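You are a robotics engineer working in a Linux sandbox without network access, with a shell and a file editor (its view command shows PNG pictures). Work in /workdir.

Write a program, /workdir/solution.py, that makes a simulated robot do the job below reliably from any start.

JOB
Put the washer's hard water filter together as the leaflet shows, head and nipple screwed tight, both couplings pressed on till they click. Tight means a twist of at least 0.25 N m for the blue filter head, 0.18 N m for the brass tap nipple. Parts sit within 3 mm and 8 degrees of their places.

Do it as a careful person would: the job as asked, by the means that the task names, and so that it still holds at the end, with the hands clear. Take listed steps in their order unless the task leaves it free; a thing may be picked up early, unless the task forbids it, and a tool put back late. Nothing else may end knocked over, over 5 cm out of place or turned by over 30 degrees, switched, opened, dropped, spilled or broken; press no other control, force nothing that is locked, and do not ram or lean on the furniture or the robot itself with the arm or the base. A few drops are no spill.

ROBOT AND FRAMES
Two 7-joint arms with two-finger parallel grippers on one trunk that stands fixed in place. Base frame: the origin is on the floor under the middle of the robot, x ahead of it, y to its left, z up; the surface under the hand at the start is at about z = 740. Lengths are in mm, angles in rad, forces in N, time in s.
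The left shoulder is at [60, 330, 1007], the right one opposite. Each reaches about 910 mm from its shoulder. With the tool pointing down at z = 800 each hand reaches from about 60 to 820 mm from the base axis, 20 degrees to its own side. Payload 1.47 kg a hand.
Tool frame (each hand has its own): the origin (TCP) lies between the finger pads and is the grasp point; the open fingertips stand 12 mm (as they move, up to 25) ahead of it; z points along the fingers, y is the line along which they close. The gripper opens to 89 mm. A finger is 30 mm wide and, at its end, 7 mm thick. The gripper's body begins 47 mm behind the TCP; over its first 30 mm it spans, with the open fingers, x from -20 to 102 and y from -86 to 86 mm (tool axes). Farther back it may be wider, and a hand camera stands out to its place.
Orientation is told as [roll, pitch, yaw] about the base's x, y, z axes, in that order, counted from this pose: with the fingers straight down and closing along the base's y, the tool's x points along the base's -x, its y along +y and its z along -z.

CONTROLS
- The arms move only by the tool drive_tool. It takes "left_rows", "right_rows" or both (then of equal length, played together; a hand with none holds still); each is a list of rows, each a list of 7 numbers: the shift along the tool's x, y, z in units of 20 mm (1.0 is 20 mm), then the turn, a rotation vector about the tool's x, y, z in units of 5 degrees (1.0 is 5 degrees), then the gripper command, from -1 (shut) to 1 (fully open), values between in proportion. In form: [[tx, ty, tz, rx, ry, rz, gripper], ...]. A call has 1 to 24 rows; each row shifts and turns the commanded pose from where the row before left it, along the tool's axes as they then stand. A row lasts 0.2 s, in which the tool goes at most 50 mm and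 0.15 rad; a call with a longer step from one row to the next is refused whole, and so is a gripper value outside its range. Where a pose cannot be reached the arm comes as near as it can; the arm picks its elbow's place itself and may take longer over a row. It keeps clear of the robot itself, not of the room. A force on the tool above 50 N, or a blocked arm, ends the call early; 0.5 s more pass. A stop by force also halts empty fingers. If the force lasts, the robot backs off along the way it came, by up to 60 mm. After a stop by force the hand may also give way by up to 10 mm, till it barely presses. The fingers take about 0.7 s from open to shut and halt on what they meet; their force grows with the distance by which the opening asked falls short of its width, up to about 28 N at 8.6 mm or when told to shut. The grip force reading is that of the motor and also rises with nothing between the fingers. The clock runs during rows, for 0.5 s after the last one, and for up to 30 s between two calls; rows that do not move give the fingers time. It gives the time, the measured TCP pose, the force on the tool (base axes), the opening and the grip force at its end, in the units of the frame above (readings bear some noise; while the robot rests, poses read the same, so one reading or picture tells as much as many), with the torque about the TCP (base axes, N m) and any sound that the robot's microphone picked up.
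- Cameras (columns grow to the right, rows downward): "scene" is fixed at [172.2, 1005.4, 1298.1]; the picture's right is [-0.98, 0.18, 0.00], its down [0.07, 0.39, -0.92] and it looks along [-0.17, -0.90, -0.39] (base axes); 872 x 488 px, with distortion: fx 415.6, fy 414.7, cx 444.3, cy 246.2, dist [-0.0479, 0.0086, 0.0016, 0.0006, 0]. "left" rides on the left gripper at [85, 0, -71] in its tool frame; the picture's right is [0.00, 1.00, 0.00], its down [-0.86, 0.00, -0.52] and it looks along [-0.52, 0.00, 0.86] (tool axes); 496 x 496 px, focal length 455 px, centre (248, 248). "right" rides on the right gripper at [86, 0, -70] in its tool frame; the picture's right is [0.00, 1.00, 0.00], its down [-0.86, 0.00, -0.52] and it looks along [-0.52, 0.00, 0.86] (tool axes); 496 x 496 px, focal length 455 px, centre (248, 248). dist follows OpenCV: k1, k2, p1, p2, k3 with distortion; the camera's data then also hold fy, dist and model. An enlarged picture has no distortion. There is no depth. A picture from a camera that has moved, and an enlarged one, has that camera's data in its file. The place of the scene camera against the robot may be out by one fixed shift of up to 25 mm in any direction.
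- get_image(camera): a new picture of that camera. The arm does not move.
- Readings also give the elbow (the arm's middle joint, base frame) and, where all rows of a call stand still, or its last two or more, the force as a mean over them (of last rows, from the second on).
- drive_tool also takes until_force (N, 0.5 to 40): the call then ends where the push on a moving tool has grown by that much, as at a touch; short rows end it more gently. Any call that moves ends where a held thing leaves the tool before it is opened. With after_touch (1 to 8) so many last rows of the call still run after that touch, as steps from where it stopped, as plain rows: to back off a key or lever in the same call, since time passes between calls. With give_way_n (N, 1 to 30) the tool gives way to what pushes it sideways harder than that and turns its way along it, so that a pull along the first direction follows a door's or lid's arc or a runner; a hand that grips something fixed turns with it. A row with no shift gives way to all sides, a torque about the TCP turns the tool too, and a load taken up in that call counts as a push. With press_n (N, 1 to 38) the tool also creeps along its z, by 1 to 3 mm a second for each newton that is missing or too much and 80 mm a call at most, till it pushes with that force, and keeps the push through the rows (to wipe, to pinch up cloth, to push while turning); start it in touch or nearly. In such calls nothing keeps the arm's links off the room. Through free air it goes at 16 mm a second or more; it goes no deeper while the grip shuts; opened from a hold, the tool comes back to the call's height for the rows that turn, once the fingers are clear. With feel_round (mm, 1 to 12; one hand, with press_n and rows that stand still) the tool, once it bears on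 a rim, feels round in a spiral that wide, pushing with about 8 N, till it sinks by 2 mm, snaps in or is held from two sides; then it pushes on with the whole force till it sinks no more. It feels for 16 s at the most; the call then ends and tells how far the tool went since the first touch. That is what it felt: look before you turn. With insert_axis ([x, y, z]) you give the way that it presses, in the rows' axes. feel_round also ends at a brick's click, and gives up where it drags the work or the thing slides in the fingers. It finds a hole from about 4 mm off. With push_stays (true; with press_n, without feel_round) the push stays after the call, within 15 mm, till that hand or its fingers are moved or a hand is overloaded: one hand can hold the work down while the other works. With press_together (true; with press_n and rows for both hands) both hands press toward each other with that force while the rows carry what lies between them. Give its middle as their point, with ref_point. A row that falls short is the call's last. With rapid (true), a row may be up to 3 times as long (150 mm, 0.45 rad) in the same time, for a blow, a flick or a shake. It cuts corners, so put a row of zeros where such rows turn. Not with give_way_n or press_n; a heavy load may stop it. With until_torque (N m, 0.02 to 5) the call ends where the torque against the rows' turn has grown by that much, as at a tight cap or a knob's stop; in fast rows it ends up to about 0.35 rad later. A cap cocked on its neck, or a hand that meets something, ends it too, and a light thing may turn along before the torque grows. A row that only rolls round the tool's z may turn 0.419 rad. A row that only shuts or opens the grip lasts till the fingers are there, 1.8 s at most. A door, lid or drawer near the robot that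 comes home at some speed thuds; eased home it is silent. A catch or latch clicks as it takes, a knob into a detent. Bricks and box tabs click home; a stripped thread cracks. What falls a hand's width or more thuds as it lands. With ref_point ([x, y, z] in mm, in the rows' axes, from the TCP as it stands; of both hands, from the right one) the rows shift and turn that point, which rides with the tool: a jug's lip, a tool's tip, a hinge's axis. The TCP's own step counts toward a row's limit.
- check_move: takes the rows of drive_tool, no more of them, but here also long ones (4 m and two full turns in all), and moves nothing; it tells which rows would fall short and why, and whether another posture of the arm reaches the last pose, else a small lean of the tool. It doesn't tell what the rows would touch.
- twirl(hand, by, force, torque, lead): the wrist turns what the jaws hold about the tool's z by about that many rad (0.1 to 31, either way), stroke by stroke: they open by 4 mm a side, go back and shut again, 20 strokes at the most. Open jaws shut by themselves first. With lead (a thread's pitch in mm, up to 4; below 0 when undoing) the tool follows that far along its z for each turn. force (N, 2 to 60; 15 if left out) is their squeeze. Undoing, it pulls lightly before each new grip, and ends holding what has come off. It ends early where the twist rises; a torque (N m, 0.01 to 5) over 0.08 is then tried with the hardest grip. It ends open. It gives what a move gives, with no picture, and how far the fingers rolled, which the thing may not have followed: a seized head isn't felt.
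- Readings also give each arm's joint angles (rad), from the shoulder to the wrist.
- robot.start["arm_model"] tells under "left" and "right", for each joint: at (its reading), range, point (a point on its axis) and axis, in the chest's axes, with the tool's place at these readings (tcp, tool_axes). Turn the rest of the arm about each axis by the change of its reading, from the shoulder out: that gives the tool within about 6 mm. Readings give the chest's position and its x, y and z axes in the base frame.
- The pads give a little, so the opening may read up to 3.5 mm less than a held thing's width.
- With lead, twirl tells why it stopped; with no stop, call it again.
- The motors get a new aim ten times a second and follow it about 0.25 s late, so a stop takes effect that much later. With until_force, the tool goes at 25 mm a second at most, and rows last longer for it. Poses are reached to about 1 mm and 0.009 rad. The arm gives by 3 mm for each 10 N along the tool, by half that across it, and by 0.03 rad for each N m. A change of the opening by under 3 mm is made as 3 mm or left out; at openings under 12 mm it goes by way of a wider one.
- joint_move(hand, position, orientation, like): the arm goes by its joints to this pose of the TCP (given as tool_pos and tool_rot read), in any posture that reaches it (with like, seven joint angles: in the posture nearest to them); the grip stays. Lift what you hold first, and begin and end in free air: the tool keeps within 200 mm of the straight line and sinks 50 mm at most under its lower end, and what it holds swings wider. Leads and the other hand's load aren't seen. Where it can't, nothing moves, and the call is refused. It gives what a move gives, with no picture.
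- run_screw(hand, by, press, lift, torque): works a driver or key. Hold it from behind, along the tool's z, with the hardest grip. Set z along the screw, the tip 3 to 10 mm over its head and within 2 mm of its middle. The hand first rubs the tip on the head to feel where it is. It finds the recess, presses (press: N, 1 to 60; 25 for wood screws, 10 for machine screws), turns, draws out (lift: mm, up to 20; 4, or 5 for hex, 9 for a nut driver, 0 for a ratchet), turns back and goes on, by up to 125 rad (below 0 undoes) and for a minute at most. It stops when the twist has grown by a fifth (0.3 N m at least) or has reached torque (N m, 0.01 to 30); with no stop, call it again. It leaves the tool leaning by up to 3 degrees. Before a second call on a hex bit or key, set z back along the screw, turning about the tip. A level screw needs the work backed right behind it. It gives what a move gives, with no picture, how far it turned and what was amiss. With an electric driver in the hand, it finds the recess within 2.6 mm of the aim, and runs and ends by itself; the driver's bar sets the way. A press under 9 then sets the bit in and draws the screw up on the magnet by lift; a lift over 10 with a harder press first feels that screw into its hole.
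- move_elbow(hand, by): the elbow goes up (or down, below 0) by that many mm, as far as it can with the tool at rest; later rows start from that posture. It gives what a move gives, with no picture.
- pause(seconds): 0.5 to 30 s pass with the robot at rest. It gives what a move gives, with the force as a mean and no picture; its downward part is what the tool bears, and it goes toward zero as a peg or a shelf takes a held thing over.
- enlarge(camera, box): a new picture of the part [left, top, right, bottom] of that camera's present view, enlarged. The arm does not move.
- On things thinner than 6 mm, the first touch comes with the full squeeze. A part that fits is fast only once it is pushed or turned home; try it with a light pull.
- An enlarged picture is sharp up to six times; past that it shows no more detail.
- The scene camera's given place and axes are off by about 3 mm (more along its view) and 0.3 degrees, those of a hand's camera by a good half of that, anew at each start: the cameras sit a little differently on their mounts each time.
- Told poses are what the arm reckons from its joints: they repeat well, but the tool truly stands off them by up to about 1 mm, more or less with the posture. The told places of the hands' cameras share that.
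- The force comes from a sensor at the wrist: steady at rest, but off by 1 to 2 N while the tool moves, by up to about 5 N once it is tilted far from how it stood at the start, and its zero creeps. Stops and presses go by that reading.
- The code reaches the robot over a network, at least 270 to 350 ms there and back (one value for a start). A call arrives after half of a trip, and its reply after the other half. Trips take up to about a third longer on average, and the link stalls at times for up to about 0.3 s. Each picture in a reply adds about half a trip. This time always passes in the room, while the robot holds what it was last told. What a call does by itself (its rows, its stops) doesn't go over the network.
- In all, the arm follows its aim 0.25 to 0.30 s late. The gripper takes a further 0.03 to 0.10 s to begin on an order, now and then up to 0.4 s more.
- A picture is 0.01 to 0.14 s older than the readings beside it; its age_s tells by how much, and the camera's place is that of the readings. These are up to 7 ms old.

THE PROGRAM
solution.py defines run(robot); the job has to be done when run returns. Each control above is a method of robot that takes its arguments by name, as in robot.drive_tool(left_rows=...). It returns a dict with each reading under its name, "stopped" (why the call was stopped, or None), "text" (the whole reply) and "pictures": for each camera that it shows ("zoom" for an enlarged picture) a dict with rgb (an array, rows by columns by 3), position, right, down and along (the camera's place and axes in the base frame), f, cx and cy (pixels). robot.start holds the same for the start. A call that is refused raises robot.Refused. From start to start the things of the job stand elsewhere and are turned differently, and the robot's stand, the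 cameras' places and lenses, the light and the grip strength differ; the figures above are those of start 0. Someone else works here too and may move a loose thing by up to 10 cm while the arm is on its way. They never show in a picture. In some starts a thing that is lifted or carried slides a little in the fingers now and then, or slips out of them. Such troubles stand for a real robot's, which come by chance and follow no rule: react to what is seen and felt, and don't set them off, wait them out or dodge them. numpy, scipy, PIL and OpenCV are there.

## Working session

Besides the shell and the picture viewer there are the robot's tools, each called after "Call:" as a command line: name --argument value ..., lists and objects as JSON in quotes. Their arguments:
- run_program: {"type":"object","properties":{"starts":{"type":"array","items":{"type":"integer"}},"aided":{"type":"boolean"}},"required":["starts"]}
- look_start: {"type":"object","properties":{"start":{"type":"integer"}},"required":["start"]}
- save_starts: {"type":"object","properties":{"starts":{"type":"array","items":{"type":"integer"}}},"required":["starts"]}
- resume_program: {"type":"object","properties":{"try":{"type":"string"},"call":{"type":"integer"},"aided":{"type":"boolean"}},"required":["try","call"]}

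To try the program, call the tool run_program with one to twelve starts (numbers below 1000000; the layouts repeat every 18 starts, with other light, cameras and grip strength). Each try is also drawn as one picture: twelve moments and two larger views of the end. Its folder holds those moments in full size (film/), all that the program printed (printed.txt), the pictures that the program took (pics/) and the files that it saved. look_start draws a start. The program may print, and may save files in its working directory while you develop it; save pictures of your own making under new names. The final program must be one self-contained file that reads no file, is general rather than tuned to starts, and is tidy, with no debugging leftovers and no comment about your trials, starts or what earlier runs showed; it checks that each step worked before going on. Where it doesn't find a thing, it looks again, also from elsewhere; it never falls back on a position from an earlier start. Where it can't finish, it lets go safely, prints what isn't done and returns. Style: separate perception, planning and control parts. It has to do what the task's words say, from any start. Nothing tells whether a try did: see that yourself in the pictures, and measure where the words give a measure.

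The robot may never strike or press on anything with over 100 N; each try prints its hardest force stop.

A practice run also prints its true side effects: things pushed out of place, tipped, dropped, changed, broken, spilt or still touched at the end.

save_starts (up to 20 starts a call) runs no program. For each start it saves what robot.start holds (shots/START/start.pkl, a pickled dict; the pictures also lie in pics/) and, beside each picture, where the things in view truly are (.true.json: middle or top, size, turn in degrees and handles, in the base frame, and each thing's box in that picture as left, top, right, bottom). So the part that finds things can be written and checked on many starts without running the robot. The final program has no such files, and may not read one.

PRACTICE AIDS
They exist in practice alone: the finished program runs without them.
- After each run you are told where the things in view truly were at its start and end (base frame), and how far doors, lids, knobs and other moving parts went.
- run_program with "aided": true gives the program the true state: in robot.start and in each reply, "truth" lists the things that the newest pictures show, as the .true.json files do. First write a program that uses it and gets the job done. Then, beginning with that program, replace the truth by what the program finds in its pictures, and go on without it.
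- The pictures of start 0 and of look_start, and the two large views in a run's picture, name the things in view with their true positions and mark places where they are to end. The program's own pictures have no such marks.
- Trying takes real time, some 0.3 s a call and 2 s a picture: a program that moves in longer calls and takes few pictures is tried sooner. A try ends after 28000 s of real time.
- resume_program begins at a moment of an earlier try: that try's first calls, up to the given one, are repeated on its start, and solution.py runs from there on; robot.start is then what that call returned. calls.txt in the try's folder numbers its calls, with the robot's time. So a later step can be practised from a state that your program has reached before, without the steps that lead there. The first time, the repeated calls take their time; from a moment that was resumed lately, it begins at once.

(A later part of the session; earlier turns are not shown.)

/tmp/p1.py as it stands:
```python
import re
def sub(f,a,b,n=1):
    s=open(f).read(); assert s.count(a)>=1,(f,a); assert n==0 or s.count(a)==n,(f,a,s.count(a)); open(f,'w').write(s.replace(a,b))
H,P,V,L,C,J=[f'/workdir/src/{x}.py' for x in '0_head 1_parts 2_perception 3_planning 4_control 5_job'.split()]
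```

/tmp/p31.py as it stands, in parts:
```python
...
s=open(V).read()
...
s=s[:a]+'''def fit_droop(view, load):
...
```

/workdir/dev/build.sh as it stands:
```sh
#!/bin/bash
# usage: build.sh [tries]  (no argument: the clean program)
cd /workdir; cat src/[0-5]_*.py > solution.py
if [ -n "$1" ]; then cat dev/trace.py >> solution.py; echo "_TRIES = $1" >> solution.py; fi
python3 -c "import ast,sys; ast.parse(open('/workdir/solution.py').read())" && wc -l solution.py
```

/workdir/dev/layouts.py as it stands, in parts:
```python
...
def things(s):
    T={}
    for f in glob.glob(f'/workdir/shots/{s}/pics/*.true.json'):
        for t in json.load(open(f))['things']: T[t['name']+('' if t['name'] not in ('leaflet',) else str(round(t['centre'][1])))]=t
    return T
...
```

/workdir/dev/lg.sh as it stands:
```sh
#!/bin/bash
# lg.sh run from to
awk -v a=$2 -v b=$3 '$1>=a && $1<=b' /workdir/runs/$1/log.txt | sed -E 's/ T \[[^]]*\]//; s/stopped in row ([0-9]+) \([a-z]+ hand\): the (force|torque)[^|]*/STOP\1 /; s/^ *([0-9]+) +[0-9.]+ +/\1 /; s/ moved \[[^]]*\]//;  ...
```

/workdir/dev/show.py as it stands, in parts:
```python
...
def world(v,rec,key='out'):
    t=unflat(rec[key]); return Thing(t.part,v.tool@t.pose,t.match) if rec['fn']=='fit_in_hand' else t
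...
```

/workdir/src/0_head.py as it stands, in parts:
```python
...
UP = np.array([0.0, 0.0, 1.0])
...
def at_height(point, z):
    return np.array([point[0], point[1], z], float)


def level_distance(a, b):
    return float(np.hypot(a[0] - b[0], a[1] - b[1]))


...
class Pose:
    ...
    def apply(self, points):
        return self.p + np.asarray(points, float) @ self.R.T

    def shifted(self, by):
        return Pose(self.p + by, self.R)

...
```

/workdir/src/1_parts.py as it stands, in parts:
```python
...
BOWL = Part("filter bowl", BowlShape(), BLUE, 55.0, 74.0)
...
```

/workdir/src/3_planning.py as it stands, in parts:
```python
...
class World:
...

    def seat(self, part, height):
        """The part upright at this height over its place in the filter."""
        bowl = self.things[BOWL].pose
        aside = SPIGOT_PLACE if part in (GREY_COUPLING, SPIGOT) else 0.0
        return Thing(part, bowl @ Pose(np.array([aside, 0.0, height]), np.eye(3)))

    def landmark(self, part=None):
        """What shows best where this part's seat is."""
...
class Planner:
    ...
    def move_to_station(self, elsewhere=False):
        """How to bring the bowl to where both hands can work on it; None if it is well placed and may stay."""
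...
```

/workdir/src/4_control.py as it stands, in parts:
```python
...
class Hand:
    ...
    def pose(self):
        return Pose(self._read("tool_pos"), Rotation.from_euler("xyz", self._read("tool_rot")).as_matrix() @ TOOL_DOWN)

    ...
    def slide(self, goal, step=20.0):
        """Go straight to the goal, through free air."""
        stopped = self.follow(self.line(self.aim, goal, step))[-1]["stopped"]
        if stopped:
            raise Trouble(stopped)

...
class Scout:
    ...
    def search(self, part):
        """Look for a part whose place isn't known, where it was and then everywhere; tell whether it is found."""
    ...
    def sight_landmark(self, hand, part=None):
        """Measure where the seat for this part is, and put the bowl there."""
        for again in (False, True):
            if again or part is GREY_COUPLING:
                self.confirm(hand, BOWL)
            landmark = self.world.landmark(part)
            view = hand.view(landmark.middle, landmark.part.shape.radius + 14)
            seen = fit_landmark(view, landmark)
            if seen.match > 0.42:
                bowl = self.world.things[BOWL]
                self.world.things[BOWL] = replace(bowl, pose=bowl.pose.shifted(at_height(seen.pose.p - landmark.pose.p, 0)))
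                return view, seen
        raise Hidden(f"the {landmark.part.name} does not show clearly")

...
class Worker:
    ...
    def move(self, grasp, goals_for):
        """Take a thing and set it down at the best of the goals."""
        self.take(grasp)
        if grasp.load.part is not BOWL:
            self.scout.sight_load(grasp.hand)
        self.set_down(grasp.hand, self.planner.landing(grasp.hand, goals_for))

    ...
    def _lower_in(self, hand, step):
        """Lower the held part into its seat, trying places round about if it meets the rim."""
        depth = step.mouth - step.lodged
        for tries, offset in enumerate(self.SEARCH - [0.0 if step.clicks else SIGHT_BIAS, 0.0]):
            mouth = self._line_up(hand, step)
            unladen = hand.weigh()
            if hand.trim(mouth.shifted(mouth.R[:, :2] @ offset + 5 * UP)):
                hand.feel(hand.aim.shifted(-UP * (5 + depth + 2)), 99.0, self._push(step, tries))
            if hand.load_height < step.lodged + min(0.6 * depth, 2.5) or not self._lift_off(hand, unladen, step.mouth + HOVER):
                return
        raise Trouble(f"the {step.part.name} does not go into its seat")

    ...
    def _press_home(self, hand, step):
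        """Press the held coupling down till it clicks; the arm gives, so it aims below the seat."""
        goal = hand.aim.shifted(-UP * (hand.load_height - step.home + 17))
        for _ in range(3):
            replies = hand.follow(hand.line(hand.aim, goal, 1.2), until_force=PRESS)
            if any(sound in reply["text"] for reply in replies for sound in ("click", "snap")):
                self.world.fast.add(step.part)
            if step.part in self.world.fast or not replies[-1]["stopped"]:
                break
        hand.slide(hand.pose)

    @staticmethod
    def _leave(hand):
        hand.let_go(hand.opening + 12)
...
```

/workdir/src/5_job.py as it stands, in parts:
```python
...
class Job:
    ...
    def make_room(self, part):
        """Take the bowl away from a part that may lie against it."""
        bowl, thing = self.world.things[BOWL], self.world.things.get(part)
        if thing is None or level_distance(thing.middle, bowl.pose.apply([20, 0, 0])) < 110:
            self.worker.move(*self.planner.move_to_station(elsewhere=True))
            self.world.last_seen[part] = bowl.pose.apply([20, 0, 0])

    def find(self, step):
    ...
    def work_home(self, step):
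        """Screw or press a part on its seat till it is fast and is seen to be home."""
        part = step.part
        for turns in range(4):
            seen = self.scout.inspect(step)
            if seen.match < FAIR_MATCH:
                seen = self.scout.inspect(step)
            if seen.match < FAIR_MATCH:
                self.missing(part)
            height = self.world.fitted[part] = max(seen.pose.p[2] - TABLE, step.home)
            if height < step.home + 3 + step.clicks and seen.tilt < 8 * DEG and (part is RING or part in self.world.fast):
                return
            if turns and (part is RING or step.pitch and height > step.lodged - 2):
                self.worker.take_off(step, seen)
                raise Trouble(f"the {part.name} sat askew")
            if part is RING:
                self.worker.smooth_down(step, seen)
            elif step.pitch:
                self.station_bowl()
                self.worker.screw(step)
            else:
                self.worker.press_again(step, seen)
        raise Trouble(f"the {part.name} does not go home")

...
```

```bash
cd /workdir; W=190 dev/lg.sh 039_start223 55 215 | cut -c1-170 | awk 'NR<=60 || NR>150' | head -130
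```

```text
55 L joint [438.2, -58.8, 892.9] h60 l0 dq0.01 F [-0.4, 0.3, 0.1] o 88.8 
56 fit_landmark p29 rod m0.69 at [440.2 -60.7 840.3] tilt 0.0 h75 err [ 1.4 -0.3 0. ] true tilt 0 yaw 75.0
57 L joint [438.5, -58.7, 892.9] h-120 l0 dq0.05 F [-0.2, 0.0, 0.2] o 88.8 
58 fit_landmark p30 rod m0.84 at [437.1 -59.5 840.3] tilt 0.0 h75 err [-1.8 0.8 0. ] true tilt 0 yaw 75.0
59 L joint [437.7, -58.6, 968.5] h-120 l0 dq0.06 F [-0.2, -0.2, 0.4] o 88.8 
60 fit_landmark p31 rod m0.85 at [437.4 -59.1 840.3] tilt 0.0 h75 err [-1.4 1.2 0. ] true tilt 0 yaw 75.0
60 CALIBRATED 0.07 [-1.6 0.3 -2.1] [ 1.2 -0.2 0.5]
60 TAKE left steel strainer cost 0.6
61 L rows1 g36 [437.7, -58.6, 968.0] h-120 l0 F [-0.3, -0.1, 0.2] o 35.6 
62 L joint [431.2, -184.1, 845.1] h-45 l0 dq0.02 F [-0.3, 0.1, 0.8] o 35.6 
63 recheck p32 steel strainer m0.78 at [ 427.2 -183.5 746. ] tilt 0.0 h0 err [-0.8 0.5 -0. ] true tilt 0
64 L rows1 g36 [427.2, -183.4, 830.3] h-45 l0 F [-0.1, -0.1, 0.2] o 35.6 
65 L rows10 g36 f5 [427.4, -183.4, 770.2] h-45 l0 F [-0.1, -0.3, 0.3] o 35.6 
66 L rows1 g7 [427.4, -183.4, 770.6] h-45 l0 F [-0.2, -0.1, 0.6] o 17.2 
67 L rows3 g7 [426.6, -182.9, 798.2] h-45 l0 F [-0.3, 0.2, 0.1] o 17.2 
67 SEAT left steel strainer
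68 L joint [406.5, -155.0, 875.1] h-45 l0 dq0.03 F [-0.3, -0.1, 0.4] o 17.2 
69 L joint [436.9, -60.0, 934.8] h-45 l0 dq0.01 F [-0.2, 0.1, 0.3] o 17.2 
70 fit_landmark p33 rod m0.76 at [439. -60. 840.3] tilt 0.0 h75 err [0.2 0.4 0. ] true tilt 0 yaw 75.0
71 fit_in_hand p34 steel strainer m0.42 at [435.9 -59. 909.4] tilt 0.3 h0 err [-2.1 1. -0.6] true tilt 0
72 R pause [279.8, -365.2, 1079.4] h80 l0 F [0.1, 0.7, 0.5] o 88.8 
73 L rows6 g7 f6 [439.9, -60.4, 877.1] h-45 l0 F [-0.3, 0.2, 0.3] o 17.2 
74 L rows1 g7 [439.9, -60.6, 878.5] h-45 l0 F [-0.2, -0.1, 0.3] o 17.2 
75 L rows10 g7 f12 [440.2, -60.6, 869.3] h-45 l0 F [-2.2, 2.2, 5.5] o 17.2 
76 L rows1 g7 [440.1, -60.6, 869.7] h-45 l0 F [-0.6, 0.2, 0.3] o 17.2 
77 L rows1 g29 [440.2, -60.8, 870.0] h-45 l0 F [-0.2, 0.0, 0.5] o 28.9 
78 L rows7 g29 [440.4, -60.3, 945.3] h-45 l0 F [-0.2, 0.1, 0.5] o 28.9 
79 L rows1 g89 [440.4, -60.4, 945.2] h-45 l0 F [-0.3, 0.1, 0.5] o 88.4 
80 L joint [444.7, -65.9, 935.0] h-45 l3 dq0.02 F [-0.6, 0.0, 0.0] o 88.4 
81 fit_landmark p35 rod m0.76 at [438.9 -60.2 840.3] tilt 0.0 h75 err [-0.9 0.1 0. ] true tilt 0 yaw 75.0
82 ribs p36 0.69
82 PEER steel strainer (np.True_, False) ([439.0, -61.0, 758.0], 0)
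82 FIT white cartridge
82 STATION_BOWL
82 TAKE left white cartridge cost 0.1
83 L rows1 g55 [444.7, -65.8, 935.0] h-45 l3 F [-0.5, 0.0, 0.2] o 54.3 
84 L joint [590.0, 193.0, 861.2] h0 l0 dq0.01 F [-0.5, 0.2, 0.2] o 54.3 
85 recheck p37 white cartridge m0.73 at [587.8 190.6 758. ] tilt 0.0 h-0 err [-1.2 -0.4 0. ] true tilt 0
86 L rows1 g55 [587.9, 189.9, 846.8] h0 l0 F [-0.2, 0.1, 0.3] o 54.3 
87 L rows10 g55 f5 [587.9, 190.2, 786.5] h0 l0 F [0.1, 0.0, 0.6] o 54.3 
88 L rows1 g26 [587.9, 190.1, 786.8] h0 l0 F [-0.1, 0.0, 1.0] o 37.2 
89 L rows3 g26 [587.6, 190.3, 814.4] h0 l0 F [-0.1, 0.4, 0.1] o 36.4 
89 SEAT left white cartridge
90 L joint [439.9, -59.6, 949.8] h0 l0 dq0.03 F [0.0, 0.2, 0.1] o 36.0 
91 fit_landmark p38 rod m0.69 at [439.2 -59.9 840.3] tilt 0.0 h75 err [-0.6 0.5 0. ] true tilt 0 yaw 75.0
92 fit_in_hand p39 white cartridge m0.50 at [440.1 -59.8 925. ] tilt 0.1 h0 err [0.1 0.2 1. ] true tilt 1
93 R pause [279.9, -365.0, 1079.6] h80 l0 F [-0.1, 0.8, 0.5] o 88.8 
94 L rows7 g26 f6 [438.0, -60.0, 890.3] h0 l0 F [0.1, 0.1, 0.0] o 36.0 
95 L rows1 g26 [439.2, -59.6, 888.9] h0 l0 F [0.1, 0.1, 0.2] o 36.0 
96 L rows23 g26 f12 [439.5, -60.3, 866.5] h0 l0 F [-2.2, 2.7, 11.0] o 36.0 
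97 L rows3 g26 [439.1, -59.2, 866.5] h0 l0 F [-0.2, 0.1, 0.7] o 36.0 
98 R pause [279.8, -365.0, 1079.6] h80 l0 F [0.3, 0.8, 0.4] o 88.8 
99 L rows9 g26 [438.9, -59.2, 946.7] h0 l0 F [0.0, 0.5, -0.1] o 36.0 
100 fit_landmark p40 rod m0.73 at [438.8 -59.5 840.3] tilt 0.0 h75 err [-0. -0.2 0. ] true tilt 0 yaw 75.0
101 fit_in_hand p41 white cartridge m0.51 at [439.1 -59.4 921.4] tilt 0.2 h0 err [0.1 0.6 1.4] true tilt 1
102 R pause [279.8, -365.0, 1079.6] h80 l0 F [0.1, 0.8, 0.6] o 88.8 
103 L rows6 g26 f6 [437.2, -59.1, 889.0] h0 l0 F [0.1, 0.8, 0.2] o 36.0 
104 L rows1 g26 [437.3, -60.4, 889.9] h0 l0 F [-0.2, 0.2, 0.4] o 36.0 
105 L rows23 g26 f12 [437.2, -60.4, 866.4] h0 l0 F [-0.6, 0.3, 1.0] o 36.0 stopped in row 23 
106 L rows3 g26 [436.9, -59.5, 872.8] h0 l0 F [-0.4, 0.1, 0.2] o 36.0 
190 SEAT left white cartridge
191 L joint [428.3, -58.6, 948.8] h0 l0 dq0.03 F [-0.3, 0.2, -0.1] o 36.0 
192 fit_landmark p59 rod m0.70 at [428.9 -59.7 840.3] tilt 0.0 h75 err [-0.6 0.8 0. ] true tilt 0 yaw 68.0
193 fit_in_hand p60 white cartridge m0.38 at [428.3 -58.6 921.1] tilt 0.2 h0 err [ 0.3 0.4 -1.9] true tilt 2
194 R pause [279.9, -364.9, 1079.5] h80 l0 F [0.2, 1.0, 0.2] o 88.8 
195 L rows6 g26 f6 [428.0, -60.3, 892.4] h0 l0 F [-0.1, 0.2, -0.3] o 36.0 
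196 L rows1 g26 [429.1, -59.6, 891.8] h0 l0 F [-0.3, 0.2, 0.2] o 36.0 
197 L rows23 g26 f12 [429.7, -60.1, 866.4] h0 l0 F [-1.6, 2.2, 7.2] o 36.0 
198 L rows1 g26 [429.7, -60.1, 866.5] h0 l0 F [0.1, 0.0, 0.8] o 36.0 
199 L rows1 g48 [429.6, -60.1, 866.4] h0 l0 F [0.3, 0.1, 0.3] o 48.0 
200 L rows7 g48 [429.6, -59.9, 940.8] h0 l0 F [-0.2, 0.1, 0.1] o 48.0 
201 L rows1 g89 [429.6, -60.0, 940.8] h0 l0 F [-0.2, 0.1, 0.2] o 88.8 
202 L joint [436.8, -59.6, 935.4] h0 l3 dq0.04 F [-0.5, 0.4, 0.0] o 88.8 
203 fit_landmark p61 rod m0.64 at [428.6 -60. 840.3] tilt 0.0 h75 err [-0.9 0.5 0. ] true tilt 0 yaw 68.0
204 paint p62 white 0.64
204 PEER white cartridge (True, False) ([429.0, -61.0, 782.0], 0)
204 FIT green divider
204 STATION_BOWL
204 TAKE right green divider cost 1.4
205 R rows1 g36 [279.8, -365.0, 1079.5] h80 l0 F [0.4, 0.9, 0.6] o 36.0 
206 L joint [259.5, 529.9, 1080.5] h-50 l0 dq0.05 F [-0.1, 0.1, 0.2] o 88.8 
207 R joint [382.3, 58.9, 845.5] h120 l0 dq0.04 F [0.6, 1.5, 0.6] o 36.0 
208 recheck p63 green divider m0.83 at [382.1 58. 746. ] tilt 0.0 h0 err [ 0.1 -1. -0. ] true tilt 0
209 R rows1 g36 [381.7, 58.2, 830.5] h120 l0 F [0.5, 0.7, 0.2] o 36.0 
210 R rows10 g36 f5 [381.8, 58.2, 770.9] h120 l0 F [0.2, 1.1, 0.7] o 36.0 
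211 R rows1 g7 [381.8, 58.2, 770.9] h120 l0 F [-0.1, 1.2, 0.6] o 17.9 
212 R rows3 g7 [382.2, 58.1, 798.2] h120 l0 F [0.2, 0.9, 0.6] o 17.9 
212 SEAT right green divider
213 R joint [382.3, 57.6, 835.3] h120 l0 dq0.07 F [0.0, 1.0, 0.9] o 17.9 
214 R joint [428.9, -59.6, 935.7] h120 l0 dq0.01 F [0.5, 1.2, 0.7] o 17.9 
215 fit_landmark p64 rod m0.67 at [429.7 -60.4 840.3] tilt 0.0 h75 err [0.2 0.1 0. ] true tilt 0 yaw 68.0
```

```bash
cd /workdir; W=190 dev/lg.sh 039_start223 106 190 | cut -c1-150 | grep -v "pause\|fit_landmark" | head -100
```

```text
106 L rows3 g26 [436.9, -59.5, 872.8] h0 l0 F [-0.4, 0.1, 0.2] o 36.0 
108 L rows8 g26 [436.9, -59.5, 946.6] h0 l0 F [0.0, 0.5, -0.1] o 36.0 
109 L joint [439.4, -59.4, 946.9] h0 l0 dq0.05 F [0.5, 0.3, -0.1] o 36.0 
111 fit_in_hand p43 white cartridge m0.51 at [439.5 -59.8 921.7] tilt 0.2 h0 err [-0.5 0.2 0.7] true tilt 1
113 L rows6 g26 f6 [437.7, -59.5, 889.9] h0 l0 F [0.1, -0.1, -0.2] o 36.0 
114 L rows1 g26 [436.6, -59.7, 889.9] h0 l0 F [-0.4, -0.1, 0.4] o 36.0 
115 L rows23 g26 f12 [438.2, -60.5, 866.4] h0 l0 F [-1.2, 1.7, 10.4] o 36.0 
116 L rows3 g26 [436.9, -59.6, 866.4] h0 l0 F [0.6, -0.1, 0.4] o 36.0 
118 L rows9 g26 [436.7, -59.4, 947.0] h0 l0 F [-0.1, 0.5, 0.1] o 36.0 
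120 fit_in_hand p45 white cartridge m0.52 at [436.8 -59.6 921.6] tilt 0.2 h0 err [-0.2 0.4 1.6] true tilt 1
122 L rows6 g26 f6 [436.5, -60.6, 889.2] h0 l0 F [0.0, 0.7, 0.1] o 36.0 
123 L rows23 g26 f12 [437.1, -61.7, 866.4] h0 l0 F [-1.6, 2.3, 11.0] o 36.0 
124 L rows3 g26 [436.2, -60.9, 866.6] h0 l0 F [0.1, -0.5, 2.3] o 36.0 
126 L rows8 g26 [436.3, -61.1, 946.1] h0 l0 F [0.0, 0.6, 0.1] o 36.0 
128 fit_in_hand p47 white cartridge m0.52 at [436.3 -60.9 920.8] tilt 0.2 h0 err [-0.7 0.1 0.8] true tilt 1
130 L rows6 g26 f6 [434.9, -58.8, 887.2] h0 l0 F [-0.1, 0.3, -0.1] o 36.0 
131 L rows1 g26 [436.0, -59.2, 890.1] h0 l0 F [-0.1, 0.3, -0.2] o 36.0 
132 L rows23 g26 f12 [436.0, -59.2, 866.5] h0 l0 F [-1.9, 3.2, 9.8] o 36.0 
133 L rows3 g26 [434.9, -58.3, 867.2] h0 l0 F [-0.5, 0.6, -0.1] o 36.0 
135 L rows8 g26 [435.2, -58.5, 946.6] h0 l0 F [0.3, 0.4, -0.2] o 36.0 
137 fit_in_hand p49 white cartridge m0.51 at [435.5 -58.6 921.2] tilt 0.2 h0 err [-0.5 0.4 1.2] true tilt 1
139 L rows6 g26 f6 [434.5, -58.7, 886.2] h0 l0 F [-0.1, 0.3, 0.0] o 36.0 
140 L rows23 g26 f12 [434.9, -59.2, 866.4] h0 l0 F [0.3, 0.6, 1.0] o 36.0 stopped in row 23 
141 L rows3 g26 [434.4, -59.2, 873.2] h0 l0 F [0.2, 0.5, 0.0] o 36.0 
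143 L rows8 g26 [434.1, -58.6, 946.9] h0 l0 F [0.4, 0.5, -0.2] o 36.0 
145 fit_in_hand p51 white cartridge m0.51 at [434. -58.8 921.8] tilt 0.2 h0 err [0. 0.2 1.8] true tilt 1
147 L rows6 g26 f6 [430.5, -58.9, 889.1] h0 l0 F [0.2, 0.6, -0.1] o 36.0 
148 L rows1 g26 [431.7, -58.7, 889.1] h0 l0 F [0.1, 0.7, 0.2] o 36.0 
149 L rows23 g26 f12 [431.7, -60.0, 866.6] h0 l0 F [-2.4, 2.3, 10.3] o 36.0 
150 L rows3 g26 [431.5, -58.9, 866.5] h0 l0 F [0.3, 0.3, 1.1] o 36.0 
152 L rows9 g26 [431.7, -59.3, 946.9] h0 l0 F [0.4, 0.3, -0.2] o 36.0 
153 L joint [434.1, -59.0, 946.4] h0 l0 dq0.07 F [0.1, 0.6, 0.1] o 36.0 
155 fit_in_hand p53 white cartridge m0.51 at [434. -59.2 921.6] tilt 0.2 h0 err [-0. -0.2 1.6] true tilt 1
157 L rows6 g26 f6 [429.1, -60.8, 889.4] h0 l0 F [-0.1, 0.7, 0.2] o 36.0 
158 L rows23 g26 f12 [430.1, -61.7, 866.6] h0 l0 F [-2.7, 3.9, 10.9] o 36.0 
159 L rows3 g26 [429.5, -60.6, 866.3] h0 l0 F [-0.3, 0.6, 1.0] o 36.0 
161 L rows9 g26 [429.3, -61.1, 947.1] h0 l0 F [0.1, 0.5, 0.1] o 36.0 
162 L joint [430.7, -59.5, 946.8] h0 l0 dq0.02 F [-0.2, 0.7, 0.0] o 36.0 
164 fit_in_hand p55 white cartridge m0.51 at [430.8 -59.7 921.8] tilt 0.2 h0 err [-0.2 0.3 0.8] true tilt 1
166 L rows6 g26 f6 [428.1, -59.7, 889.6] h0 l0 F [0.2, 0.2, 0.0] o 36.0 
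167 L rows23 g26 f12 [428.6, -60.2, 866.4] h0 l0 F [-2.3, 2.6, 9.9] o 36.0 
168 L rows3 g26 [428.5, -59.1, 866.3] h0 l0 F [-0.1, 1.1, 0.9] o 36.0 
170 L rows9 g26 [428.0, -59.4, 947.1] h0 l0 F [-0.1, 0.1, -0.4] o 36.0 
171 L joint [430.2, -61.3, 946.4] h0 l0 dq0.04 F [0.3, 0.5, 0.2] o 36.0 
173 fit_in_hand p57 white cartridge m0.52 at [430.3 -61.2 921.6] tilt 0.2 h0 err [0.3 0.8 1.6] true tilt 1
175 L rows6 g26 f6 [430.1, -59.2, 889.6] h0 l0 F [-0.1, 0.5, 0.2] o 36.0 
176 L rows1 g26 [430.2, -59.2, 889.9] h0 l0 F [-0.2, 0.5, 0.2] o 36.0 
177 L rows23 g26 f12 [429.1, -59.6, 881.0] h0 l0 F [-0.1, 0.4, -0.7] o 36.0 stopped in row 13 
178 L rows3 g26 [429.4, -59.4, 889.0] h0 l0 F [0.3, 0.4, -0.3] o 36.0 
180 L rows6 g26 [429.6, -59.6, 947.0] h0 l0 F [-0.1, 0.7, -0.1] o 36.0 
180 TROUBLE Trouble the white cartridge does not go into its seat
180 MAKE_SAFE
181 L rows6 g26 f15 [429.5, -58.8, 1002.1] h0 l0 F [-0.1, 0.4, 0.1] o 36.0 
181 SET_DOWN left white cartridge@[600. 180. 758.] t0 h0
182 L joint [600.4, 178.7, 811.5] h0 l0 dq0.01 F [-0.1, 0.0, 0.1] o 36.0 
183 L rows13 g26 f3.5 [600.9, 178.6, 784.7] h0 l0 F [-0.2, 0.5, 0.8] o 36.0 stopped in row 10 
184 L rows1 g54 [600.3, 179.7, 784.6] h0 l0 F [-0.1, 0.5, 0.2] o 54.0 
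185 L rows7 g54 [600.2, 180.0, 859.5] h0 l0 F [0.0, 0.6, 0.1] o 54.0 
185 FIT white cartridge
185 STATION_BOWL
185 TAKE left white cartridge cost 0.1
186 recheck p58 white cartridge m0.73 at [600.4 178.6 758. ] tilt 0.0 h0 err [-0.6 -0.4 0. ] true tilt 0
187 L rows1 g54 [600.0, 179.7, 845.0] h-0 l0 F [-0.1, 0.5, 0.3] o 54.0 
188 L rows10 g54 f5 [599.9, 179.8, 785.4] h-0 l0 F [0.0, 0.3, 0.7] o 54.0 
189 L rows1 g26 [599.7, 179.9, 785.4] h-0 l0 F [-0.3, 0.2, 1.1] o 36.0 
190 L rows3 g26 [599.0, 180.2, 813.0] h-0 l0 F [-0.4, 0.2, 0.1] o 36.0 
190 SEAT left white cartridge
```

```bash
cd /workdir; W=190 dev/lg.sh 039_start213 442 499 | cut -c1-175 | grep -v "pause\|REFUSED"; echo; W=190 dev/lg.sh 039_start219 392 429 | cut -c1-175 | grep -v "pause\|REFUSED"
```

```text
442 R joint [279.1, -364.8, 1079.6] h80 l0 dq0.03 F [-0.2, -0.1, 0.7] o 43.9 
443 L joint [499.6, -94.0, 924.3] h30 l12 dq0.03 F [0.3, -0.4, 0.4] o 40.1 
444 L joint [520.3, -114.4, 857.5] h30 l12 dq0.03 F [0.4, -0.6, 0.1] o 40.1 
445 recheck p105 grey coupling m0.67 at [ 505.6 -127.7 763. ] tilt 0.0 h-0 err [0.6 0.3 0. ] true tilt 0
446 L rows1 g40 [521.4, -119.3, 843.9] h30 l12 F [0.4, -0.3, 0.7] o 40.1 
447 L rows10 g40 f5 [510.4, -125.4, 784.6] h30 l12 F [0.4, -0.4, 0.4] o 40.1 
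448 L rows1 g11 [510.6, -125.4, 785.0] h30 l12 F [0.4, -0.5, 0.7] o 22.4 
449 L rows3 g11 [510.7, -124.9, 812.1] h30 l12 F [0.3, -0.1, 0.1] o 22.4 
449 SEAT left grey coupling
450 L joint [457.2, 139.5, 1050.3] h75 l12 dq0.05 F [0.2, -0.4, 0.5] o 22.4 
451 L joint [457.7, 138.4, 874.6] h75 l12 dq0.03 F [0.1, -0.3, 0.1] o 22.4 
452 recheck p106 filter bowl m0.55 at [440.8 79. 791. ] tilt 0.0 h75 err [-0.1 -0.7 0. ] true tilt 0 yaw 75.0
453 fit_landmark p107 spigot m0.67 at [455.4 133.3 760. ] tilt 0.0 h75 err [ 0.1 -0.5 0. ] true tilt 0 yaw 75.0
454 fit_in_hand p108 grey coupling m0.46 at [456.1 131.1 852.8] tilt 0.1 h45 err [ 0.1 -1.9 -0.2] true tilt 0
456 L rows6 g11 f6 [457.4, 140.5, 818.3] h75 l12 F [0.5, -0.6, 0.2] o 22.4 
457 L rows10 g11 f12 [457.6, 139.5, 807.9] h75 l12 F [-1.2, 0.6, 4.7] o 22.4 
458 L rows24 g11 f38 [460.9, 138.3, 795.2] h75 l12 F [-7.2, 5.0, 31.9] o 22.4 heard: snap
459 L rows1 g11 [460.3, 137.1, 795.5] h75 l12 F [0.3, 0.2, -1.2] o 22.4 
460 L rows1 g34 [460.5, 137.0, 796.7] h75 l12 F [0.3, -0.2, 0.3] o 34.3 
461 L rows7 g34 [464.8, 152.8, 868.9] h75 l12 F [0.4, -0.3, 0.3] o 34.3 
461 INSPECT grey coupling
462 L rows1 g89 [464.8, 152.5, 868.8] h75 l12 F [0.3, -0.5, 0.0] o 88.7 
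463 L joint [402.9, 203.6, 906.1] h115 l24 dq0.01 F [0.4, -0.4, 0.0] o 88.7 
464 recheck p109 filter bowl m0.46 at [443.8 76.6 791. ] tilt 0.0 h81 err [ 0.3 -1.1 0. ] true tilt 0 yaw 74.0
465 fit_height p110 grey coupling m0.63 at [457.2 134.4 779.2] tilt 0.3 h75 err [-1.8 3.4 4.2] true tilt 0
465 PRESS_AGAIN grey coupling grey coupling@[457.2 134.4 779.2] t0 h75
466 R rows1 g34 [280.1, -364.7, 1080.1] h80 l0 F [-0.2, 0.0, 0.6] o 34.0 
467 L joint [259.7, 529.8, 1079.8] h-50 l0 dq0.05 F [0.5, -0.4, 0.4] o 88.7 
468 R joint [411.9, 93.7, 1050.4] h75 l12 dq0.04 F [-0.2, -0.1, 0.6] o 34.0 
469 R joint [462.1, 154.5, 874.0] h75 l12 dq0.04 F [0.0, -0.3, 0.6] o 34.0 
471 R rows1 g34 [462.0, 151.1, 859.9] h75 l12 F [0.0, -0.1, 0.3] o 34.0 
472 R rows10 g34 f5 [459.0, 139.2, 800.8] h75 l12 F [0.1, 0.0, 0.7] o 34.0 
473 R rows1 g11 [459.0, 139.3, 800.9] h75 l12 F [0.4, -0.4, 1.2] o 22.1 
474 R rows18 g11 f38 [460.5, 141.3, 799.3] h75 l12 F [-7.3, -8.4, 30.0] o 22.4 
475 R rows1 g11 [460.5, 139.9, 800.0] h75 l12 F [-0.7, 0.5, 0.7] o 22.4 
476 R rows1 g34 [460.9, 140.8, 800.8] h75 l12 F [0.1, 0.1, 0.4] o 34.7 
477 R rows7 g34 [463.9, 155.9, 873.8] h75 l12 F [0.3, -0.2, 0.5] o 34.7 
477 INSPECT grey coupling
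478 R rows1 g89 [464.2, 155.6, 873.6] h75 l12 F [0.2, -0.2, 0.4] o 88.7 
479 R joint [341.3, 102.9, 906.1] h-179 l24 dq0.06 F [-0.1, -0.1, 1.0] o 88.7 
480 recheck p111 filter bowl m0.53 at [443.9 77.7 791. ] tilt 0.0 h79 err [0.1 0. 0. ] true tilt 0 yaw 75.0
481 fit_height p112 grey coupling m0.57 at [453. 131.2 779.6] tilt 0.1 h81 err [-6. -0.8 4.6] true tilt 0
481 PRESS_AGAIN grey coupling grey coupling@[453. 131.2 779.6] t0 h81
482 L rows1 g34 [260.0, 530.1, 1079.8] h-50 l0 F [0.8, -0.2, 0.3] o 33.7 
483 R joint [341.7, 103.4, 924.7] h-179 l24 dq0.07 F [0.2, 0.4, 0.6] o 88.7 
484 R joint [430.0, -200.1, 1060.2] h80 l0 dq0.00 F [0.3, 0.1, 0.7] o 88.7 
485 R joint [280.6, -364.3, 1080.0] h80 l0 dq0.03 F [-0.1, -0.3, 0.7] o 88.7 
486 L joint [460.9, 160.7, 872.4] h75 l18 dq0.13 F [0.1, -0.1, 0.1] o 33.7 
488 L rows1 g34 [460.3, 156.3, 858.9] h75 l18 F [0.2, -0.5, 0.7] o 33.7 
489 L rows10 g34 f5 [455.4, 139.1, 801.0] h75 l18 F [0.1, -0.3, 0.3] o 33.7 
490 L rows1 g11 [455.3, 139.2, 801.9] h75 l18 F [1.7, -0.2, 1.0] o 22.1 
491 L rows19 g11 f38 [456.4, 138.9, 794.5] h75 l18 F [-10.2, 2.9, 33.7] o 22.8 
492 L rows1 g11 [456.3, 139.0, 794.6] h74 l18 F [0.0, -1.3, 3.1] o 22.8 
493 L rows1 g35 [456.4, 139.9, 793.8] h74 l18 F [0.3, -0.3, 0.3] o 34.3 
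494 L rows7 g35 [463.2, 162.8, 865.1] h75 l18 F [0.0, -0.5, 0.3] o 34.3 
494 INSPECT grey coupling
495 L rows1 g89 [463.4, 162.5, 865.0] h74 l18 F [0.3, -0.5, 0.3] o 88.7 
496 L joint [405.6, 202.5, 906.1] h114 l24 dq0.03 F [0.2, -0.6, -0.2] o 88.7 
497 recheck p113 filter bowl m0.45 at [442.8 76.7 791. ] tilt 0.0 h78 err [ 0.3 -0.8 0. ] true tilt 0 yaw 77.0
498 fit_height p114 grey coupling m0.63 at [454.4 132.9 776.1] tilt 0.4 h79 err [-0.6 -0.1 1.1] true tilt 0
499 L joint [259.9, 530.2, 1079.4] h-50 l0 dq0.05 F [0.2, -0.8, 0.3] o 88.7 
499 END 10 cpu 78

392 recheck p96 grey coupling m0.60 at [455.3 -13. 763. ] tilt 0.0 h0 err [-0.7 -1. -0. ] true tilt 0
393 L rows1 g40 [473.3, -13.7, 844.0] h0 l12 F [-0.6, -0.1, -0.3] o 40.3 
394 L rows10 g40 f5 [460.7, -13.4, 784.5] h0 l12 F [-0.3, -0.1, 0.0] o 40.3 
395 L rows1 g11 [460.7, -13.3, 784.6] h0 l12 F [-0.3, -0.1, 0.0] o 22.3 
396 L rows3 g11 [461.0, -13.1, 813.4] h0 l12 F [-0.2, -0.2, -0.3] o 22.3 
396 SEAT left grey coupling
397 L joint [438.3, -148.4, 874.2] h54 l12 dq0.00 F [-0.6, 0.4, -0.8] o 22.3 
398 recheck p97 filter bowl m0.54 at [ 401.1 -198.5 791. ] tilt 0.0 h53 err [-0.8 -1.5 0. ] true tilt 0 yaw 53.0
399 fit_landmark p98 spigot m0.66 at [ 435. -153.7 760. ] tilt 0.0 h53 err [-0.6 -1.4 0. ] true tilt 0 yaw 53.0
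400 fit_in_hand p99 grey coupling m0.53 at [ 434.7 -152.8 853.2] tilt 0.1 h54 err [-0.3 -0.8 0.2] true tilt 0
402 L rows6 g11 f6 [438.0, -149.1, 817.2] h54 l12 F [-0.5, 0.2, -0.5] o 22.3 
403 L rows1 g11 [438.3, -148.9, 817.4] h54 l12 F [-0.6, 0.2, -0.4] o 22.3 
404 L rows10 g11 f12 [438.7, -149.3, 808.1] h54 l12 F [-0.2, 0.6, 3.3] o 22.3 
405 L rows24 g11 f38 [440.7, -152.5, 796.4] h53 l12 F [-6.4, 9.6, 28.9] o 22.3 heard: snap
406 L rows1 g11 [440.7, -152.6, 796.6] h54 l12 F [0.1, 1.9, 1.9] o 22.3 
407 L rows1 g34 [439.2, -153.7, 795.3] h54 l12 F [-0.8, -0.1, -0.3] o 34.1 
408 L rows7 g34 [448.5, -140.1, 869.8] h54 l12 F [-0.7, 0.0, -0.5] o 34.1 
408 INSPECT grey coupling
409 L rows1 g89 [448.3, -140.3, 869.3] h54 l12 F [-0.7, 0.0, -0.5] o 88.8 
410 L joint [412.2, -69.3, 906.8] h93 l24 dq0.03 F [-0.9, 0.2, -0.4] o 88.8 
411 recheck p100 filter bowl m0.50 at [ 402.5 -200.6 791. ] tilt 0.0 h53 err [-0.1 0.2 0. ] true tilt 0 yaw 52.0
412 fit_height p101 grey coupling m0.57 at [ 436.9 -153.4 779.1] tilt 0.5 h53 err [-1.1 3.6 4.1] true tilt 0
412 PRESS_AGAIN grey coupling grey coupling@[ 436.9 -153.4 779.1] t0 h53
413 L rows1 g34 [413.2, -69.6, 907.0] h93 l24 F [-1.0, 0.1, -0.5] o 34.3 
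414 L joint [447.6, -135.4, 873.5] h60 l12 dq0.00 F [-0.8, 0.5, -0.1] o 34.3 
416 L rows1 g34 [445.6, -139.0, 860.3] h60 l12 F [-0.7, 0.1, 0.1] o 34.3 
417 L rows10 g34 f5 [439.5, -148.7, 800.3] h60 l12 F [-0.7, 0.2, -0.2] o 34.3 
418 L rows1 g11 [439.8, -148.8, 800.7] h60 l12 F [-0.5, 0.1, 0.0] o 22.1 
419 L rows18 g11 f38 [441.9, -151.8, 800.1] h60 l13 F [-6.6, 9.7, 27.4] o 22.1 
420 L rows2 g11 [441.1, -151.9, 800.4] h60 l13 F [-0.2, 0.1, 0.0] o 22.1 
421 L rows1 g34 [441.4, -152.5, 801.0] h60 l13 F [-0.9, 0.0, -0.2] o 33.6 
422 L rows7 g34 [449.4, -137.8, 874.2] h60 l13 F [-1.2, 0.0, -0.4] o 34.1 
422 INSPECT grey coupling
423 L rows1 g89 [449.3, -138.0, 873.9] h60 l13 F [-1.1, -0.1, -0.4] o 88.3 
424 L joint [429.4, 200.3, 1059.8] h-17 l0 dq0.00 F [-0.9, -0.2, -0.7] o 88.3 
425 L joint [315.6, -156.0, 906.3] h168 l24 dq0.04 F [-0.9, 0.2, -0.1] o 88.3 
426 recheck p102 filter bowl m0.61 at [ 403.3 -205.2 791. ] tilt 0.0 h53 err [ 0.3 -1.2 0. ] true tilt 0 yaw 53.0
427 fit_height p103 grey coupling m0.51 at [ 436. -159.5 775.4] tilt 0.7 h53 err [-1. -0.5 0.4] true tilt 0
428 L joint [299.7, 365.0, 1060.8] h-50 l0 dq0.02 F [-1.0, -0.2, -0.2] o 88.3 
429 L joint [259.9, 530.5, 1079.8] h-50 l0 dq0.05 F [-0.8, 0.3, -0.5] o 88.3 
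429 END 10 cpu 70
```

```bash
cd /workdir; python3 - <<'E'
exec(open('/tmp/p1.py').read())
sub(C,'if hand.load_height < step.lodged + min(0.6 * depth, 2.5) or','if hand.load_height < step.lodged + 0.5 * depth + 0.2 or')
sub(C,'''        """Press the held coupling down till it clicks; the arm gives, so it aims below the seat."""
        goal = hand.aim.shifted(-UP * (hand.load_height - step.home + 17))
''','''        """Press the held coupling down till it clicks; the arm gives, so it aims below the seat, and the bowl may slide."""
        start, goal = hand.pose, hand.aim.shifted(-UP * (hand.load_height - step.home + 17))
''')
sub(C,'''                break
        hand.slide(hand.pose)
''','''                break
        hand.slide(hand.pose)
        self.world.shift_bowl(hand.pose.p - start.p)
''')
sub(C,'''                bowl = self.world.things[BOWL]
                self.world.things[BOWL] = replace(bowl, pose=bowl.pose.shifted(at_height(seen.pose.p - landmark.pose.p, 0)))
''','''                self.world.shift_bowl(seen.pose.p - landmark.pose.p)
''')
sub(L,'''    def seat(self, part, height):
        """The part upright''','''    def shift_bowl(self, by):
        self.things[BOWL] = replace(self.things[BOWL], pose=self.things[BOWL].pose.shifted(at_height(by, 0.0)))

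    def seat(self, part, height):
        """The part upright''')
sub(J,'if height < step.home + 3 + step.clicks and','if height < step.home + (5.5 if step.clicks else 3) and')
sub(J,'''        """Take the bowl away from a part that may lie against it."""
        bowl, thing = self.world.things[BOWL], self.world.things.get(part)
        if thing is None or level_distance(thing.middle, bowl.pose.apply([20, 0, 0])) < 110:
            self.worker.move(*self.planner.move_to_station(elsewhere=True))
            self.world.last_seen[part] = bowl.pose.apply([20, 0, 0])
''','''        """Take the bowl away from a part that may lie against it."""
        base = self.world.things[BOWL].pose.apply([20, 0, 0])
        if not self.scout.search(part) or level_distance(self.world.things[part].middle, base) < 110:
            self.worker.move(*self.planner.move_to_station(elsewhere=True))
            self.world.last_seen[part] = base
''')
E
grep -H "has slipped" runs/0{2,3}*_start*/log.txt | sed 's/runs.//; s/.log.txt:/ /' | awk '{print $1,$2,$7,$8}' | column -c 200; ls -d runs/0{2,3}*_start* | wc -l
```

```text
76bash: column: command not found
```

```bash
cd /workdir; grep -H "has slipped" runs/0{2,3}*_start*/log.txt | sed 's/runs.//; s/.log.txt:/ /' | awk '{printf "%s %s %s %s; ", $1,$2,$7,$8}'; echo; ls -d runs/0{2,3}*_start* | cut -c6-8 | uniq -c | tr '\n' ' '
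```

```text
022_start0 218 orange cartridge; 022_start3 146 sealing ring; 022_start3 161 sealing ring; 022_start5 150 sealing ring; 024_start34 395 grey coupling; 024_start38 463 grey coupling; 029_start40 264 tap nipple; 029_start41 35 filter bowl; 029_start48 172 filter head; 031_start103 173 sealing ring; 031_start103 186 sealing ring; 031_start103 218 sealing ring; 031_start113 329 yellow coupling; 031_start115 336 yellow coupling; 031_start98 325 yellow coupling; 035_start201 380 grey coupling; 035_start205 266 tap nipple; 
      1 020       1 021       6 022       1 023       8 024       1 025       1 026       1 027       1 028      12 029       1 030      12 031       1 032       1 033       1 034      12 035       1 036       1 037       1 038      12 039 
```

```bash
cd /workdir; for f in $(grep -l "has slipped" runs/0{2,3}*_start*/log.txt); do echo "== $f"; grep -B3 "has slipped" $f | grep -v "^--" | sed -E 's/ T \[[^]]*\]//; s/ F \[[^]]*\]//; s/^ *([0-9]+) +[0-9.]+ +/\1 /; s/  +/ /g' | cut -c1-90; done
```

```text
== runs/022_start0/log.txt
217 R rows3 g26 [393.6, 39.7, 804.8] h135 l0 o 31.2 
217 SEAT right orange cartridge
218 R joint [393.8, 39.8, 804.9] h135 l0 dq0.18 o 26.0 stopped (right hand): the held thin
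218 TROUBLE Trouble the orange cartridge has slipped
== runs/022_start3/log.txt
144 L rows10 g19 f5 [571.4, 9.9, 779.6] h-0 l0 o 19.2 
145 L rows1 g5 [571.4, 9.9, 779.7] h-0 l0 o 8.0 
146 L rows3 g5 [571.4, 9.7, 807.4] h-0 l0 o 4.4 stopped in row 3 (left hand): the held thi
146 TROUBLE Trouble the sealing ring has slipped
160 L rows3 g5 [571.0, 10.4, 807.5] h0 l0 o 8.0 
160 SEAT left sealing ring
161 L joint [360.2, -0.4, 930.6] h-5 l1 dq0.13 o 4.0 heard: thud | stopped (left hand): th
161 TROUBLE Trouble the sealing ring has slipped
== runs/022_start5/log.txt
148 R rows10 g19 f5 [728.9, -19.3, 779.1] h120 l10 o 18.3 
149 R rows1 g5 [729.3, -19.1, 779.9] h120 l10 o 6.9 
150 R rows3 g5 [729.3, -19.5, 806.0] h120 l10 o 4.1 stopped in row 3 (right hand): the hel
150 TROUBLE Trouble the sealing ring has slipped
== runs/024_start34/log.txt
393 L rows10 g40 f5 [528.4, -101.9, 785.1] h45 l18 o 40.3 
394 L rows1 g11 [528.6, -101.7, 785.2] h45 l18 o 22.3 
395 L rows3 g11 [529.1, -101.0, 813.4] h45 l18 o 11.5 stopped in row 3 (left hand): the he
395 TROUBLE Trouble the grey coupling has slipped
== runs/024_start38/log.txt
461 L rows1 g11 [466.8, 186.6, 819.9] h75 l28 o 21.7 
462 L rows10 g11 f12 [467.2, 187.1, 818.0] h75 l28 o 21.7 stopped in row 7 (
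463 L rows3 g11 [466.7, 187.5, 878.0] h75 l28 o 11.2 stopped in row 3 (left hand): the hel
463 TROUBLE Trouble the grey coupling has slipped
== runs/029_start40/log.txt
263 REFUSED joint_move right [ 600. -236.4 875. ] [ -0. 57.2 -90. ] [-0.2 0.5 0. 1.8 1. 1.
263 REFUSED joint_move right [ 600. -236.4 925. ] [ -0. 57.2 -90. ] [-0.2 0.4 0. 1.8 1. 1.
264 R joint [605.7, -225.1, 833.0] h-90 l30 dq0.03 o 17.1 stopped (right hand): the held t
264 TROUBLE Trouble the tap nipple has slipped
== runs/029_start41/log.txt
34 R rows3 g44 [707.7, -194.2, 863.8] h-31 l0 o 54.5 
34 SET_DOWN right filter bowl@[540. 40. 791.] t0 h75
35 R joint [666.6, -107.4, 904.5] h30 l0 dq1.94 o 43.9 stopped (right hand): the held thin
35 TROUBLE Trouble the filter bowl has slipped
== runs/029_start48/log.txt
171 R rows3 g44 [488.6, -447.4, 793.4] h75 l0 o 54.7 
171 SEAT right filter head
172 R joint [446.7, 136.2, 928.4] h76 l0 dq0.02 o 43.5 stopped (right hand): the held thin
172 TROUBLE Trouble the filter head has slipped
== runs/031_start103/log.txt
171 L rows10 g21 f5 [418.5, 98.1, 867.4] h-150 l0 o 20.9 
172 L rows1 g5 [418.2, 98.2, 867.5] h-150 l0 o 7.2 
173 L rows3 g5 [419.2, 98.2, 874.9] h-150 l0 o 4.1 stopped in row 3 (left hand): the held 
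173 TROUBLE Trouble the sealing ring has slipped
184 L rows10 g21 f5 [421.7, 102.0, 867.4] h-150 l0 o 21.2 
185 L rows1 g5 [421.6, 102.1, 867.3] h-150 l0 o 8.1 
186 L rows3 g5 [421.0, 102.1, 874.7] h-150 l0 o 4.1 stopped in row 3 (left hand): the held
186 TROUBLE Trouble the sealing ring has slipped
216 fit_landmark p61 rod m0.87 at [411.9 118.9 840.3] tilt 0.0 h65 moved [ 0.5 -2.9 -0. ] 
217 fit_in_hand p62 sealing ring m0.22 at [411.3 121.8 906.9] tilt 0.2 h5 moved [0. 0. 0.]
218 L rows5 g5 f6 [413.3, 98.5, 927.7] h5 l0 o 3.5 stopped in row 1 (left hand): the held 
218 TROUBLE Trouble the sealing ring has slipped
== runs/031_start113/log.txt
327 R joint [640.5, -281.3, 925.4] h-90 l60 dq0.04 o 25.8 
328 R joint [640.6, -282.3, 798.0] h-90 l60 dq0.05 o 25.8 
329 R rows13 g15 f3.5 [640.3, -281.4, 774.8] h-90 l60 o 15.6 stopped in row 4 (right hand)
329 TROUBLE Trouble the yellow coupling has slipped
== runs/031_start115/log.txt
335 R joint [557.6, -240.2, 834.9] h89 l30 dq0.00 o 26.0 
335 REFUSED joint_move right [ 560. -221.3 798.6] [-0. 57. 90.] [ 0.6 0.8 0. 1.6 -0.8 1.5 
336 R joint [557.3, -236.6, 841.0] h70 l22 dq3.07 o 15.1 stopped (right hand): the held th
336 TROUBLE Trouble the yellow coupling has slipped
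== runs/031_start98/log.txt
323 R rows10 g45 f5 [622.9, -274.6, 771.2] h91 l30 o 44.3 
324 R rows1 g15 [622.9, -274.7, 771.2] h91 l30 o 26.3 
325 R rows3 g15 [622.9, -274.4, 798.8] h91 l30 o 15.5 stopped in row 3 (right hand): the h
325 TROUBLE Trouble the yellow coupling has slipped
== runs/035_start201/log.txt
379 fit_in_hand p96 grey coupling m0.47 at [ 585.6 -357.8 780.2] tilt 100.4 h-95 moved [-0
379 SET_DOWN right grey coupling@[460. -20. 751.9] t101 h120
380 R joint [526.8, -148.0, 811.8] h35 l20 dq1.35 o 15.3 stopped (right hand): the held th
380 TROUBLE Trouble the grey coupling has slipped
== runs/035_start205/log.txt
265 fit_in_hand p74 tap nipple m0.68 at [746.7 -87.1 781.7] tilt 93.3 h107 moved [-0. 0.1 
265 SET_DOWN left tap nipple@[540. 120. 760.8] t14 h-120
266 L joint [742.5, -75.9, 833.3] h-73 l50 dq0.02 o 16.7 stopped (left hand): the held thi
266 TROUBLE Trouble the tap nipple has slipped
```

```bash
cd /workdir; dev/build.sh 12; python3 dev/fake.py "range(1,18,8)" 2>&1 | cut -c1-60; cat > dev/tri.sh <<'E'
#!/bin/bash
# tri.sh NNN: troubles, and the last true heights of the fitted parts
for d in /workdir/runs/$1_*; do
  echo -n "${d##*start}: "
  grep -E "TROUBLE|TAKE_OFF|SMOOTH|TAMP|PRESS_AG|MAKE_ROOM|CRASH|END" $d/log.txt | sed -E 's/^ *([0-9]+) +[0-9.]+ +/\1 /; s/TROUBLE (Trouble )?//; s/ [a-z]+ [a-z]+@.*//' | tr '\n' ';'
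  python3 - $d <<'P'
import sys,re
t=open(sys.argv[1]+'/log.txt').read(); o=[]
for n,z in (('sealing ring',828.5),('filter head',846.5),('tap nipple',872),('yellow coupling',898),('grey coupling',775)):
    m=re.findall(r'fit_(?:height|ring) p\d+ '+n+r' m(\S+) at \[(.*?)\].*err \[(.*?)\] true tilt (\d+)',t)
    if m:
        m=m[-1]; e=float(m[2].split()[2]); o.append(f"{float(m[1].split()[2])-e-z:+.0f}/{e:+.0f}/t{m[3]}")
    else: o.append('?')
n=[len(re.findall('fit_in_hand',s.split(' FIT ')[0])) for s in t.split(' SEAT ')[1:]]
print('  |',*o,'| tries',''.join(map(str,n)))
P
done
E
chmod +x dev/tri.sh; dev/tri.sh 039
```

```text
2338 solution.py
1 OK  14s jm85 st[420. -40.]75 bowl:l0/3 stee:r0/0 whit:l0/2
9 OK  12s jm84 st[380. 180.]75 bowl:r0/8 stee:r0/2 whit:l0/1
17 OK  11s jm87 st[440. -40.]75 bowl:l0/3 stee:l0/2 whit:r0/
212: 417 END 10 cpu 70;  | -0/+1/t0 -0/-0/t0 +0/+1/t0 +0/+1/t0 +0/+1/t0 | tries 1111111111
213: 65 the fingers missed the steel strainer;69 the steel strainer is not where it was;70 MAKE_ROOM steel strainer;465 PRESS_AGAIN grey coupling;481 PRESS_AGAIN grey coupling;499 END 10 cpu 78;  | -0/+1/t0 -0/-0/t0 +0/+1/t0 +0/+0/t0 +0/+1/t0 | tries 1111111121
214: 114 the fingers missed the green divider;118 the green divider is not where it was;119 MAKE_ROOM green divider;442 END 10 cpu 68;  | -0/+1/t0 -0/+0/t0 +0/+0/t0 +0/+0/t0 +0/+0/t0 | tries 1111112111
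215: 129 the fingers missed the orange cartridge;133 the orange cartridge is not where it was;134 MAKE_ROOM orange cartridge;193 SMOOTH_DOWN sealing ring;205 TAKE_OFF sealing ring;220 the sealing ring sat askew;450 END 10 cpu 76;  | -0/-0/t0 -0/+0/t0 +0/-0/t0 +0/+0/t0 +0/+2/t0 | tries 11112111111
216: 172 SMOOTH_DOWN sealing ring;426 END 10 cpu 64;  | -0/+0/t0 -0/+0/t0 +0/+1/t0 +0/-0/t0 +0/+3/t1 | tries 1111111121
217: 326 Replan ;403 END 10 cpu 69;  | -0/+0/t0 -0/-0/t0 +0/-0/t0 +0/+0/t0 +0/+1/t0 | tries 1111111111
218: 333 NoWay no clear way for the left hand;336 NoWay no clear way for the left hand;336 MAKE_ROOM grey coupling;346 NoWay no clear way for the left hand;390 END 10 cpu 61;  | -0/+0/t0 -0/-0/t0 +0/-0/t0 +0/-0/t0 +0/+2/t0 | tries 1111111111
219: 29 the filter bowl is not where it was;412 PRESS_AGAIN grey coupling;429 END 10 cpu 70;  | -0/-0/t0 -0/-1/t0 +0/-0/t0 +0/-1/t0 +0/+0/t0 | tries 1111111111
220: 454 END 10 cpu 68;  | -0/-0/t0 -0/-1/t0 +0/-0/t0 +0/-0/t0 +0/-1/t0 | tries 1111111135
221: 413 END 10 cpu 64;  | -0/+0/t0 -0/+1/t0 +0/-0/t0 +0/+0/t0 +0/+0/t0 | tries 1111111112
222: 376 END 10 cpu 67;  | -0/-0/t0 -0/+0/t0 +0/+0/t0 +0/-0/t0 +0/+2/t0 | tries 1111111111
223: 180 the white cartridge does not go into its seat;485 END 10 cpu 67;  | -0/+0/t0 -0/-1/t0 +0/+0/t0 +0/+0/t0 +0/+2/t0 | tries 110111111111
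```

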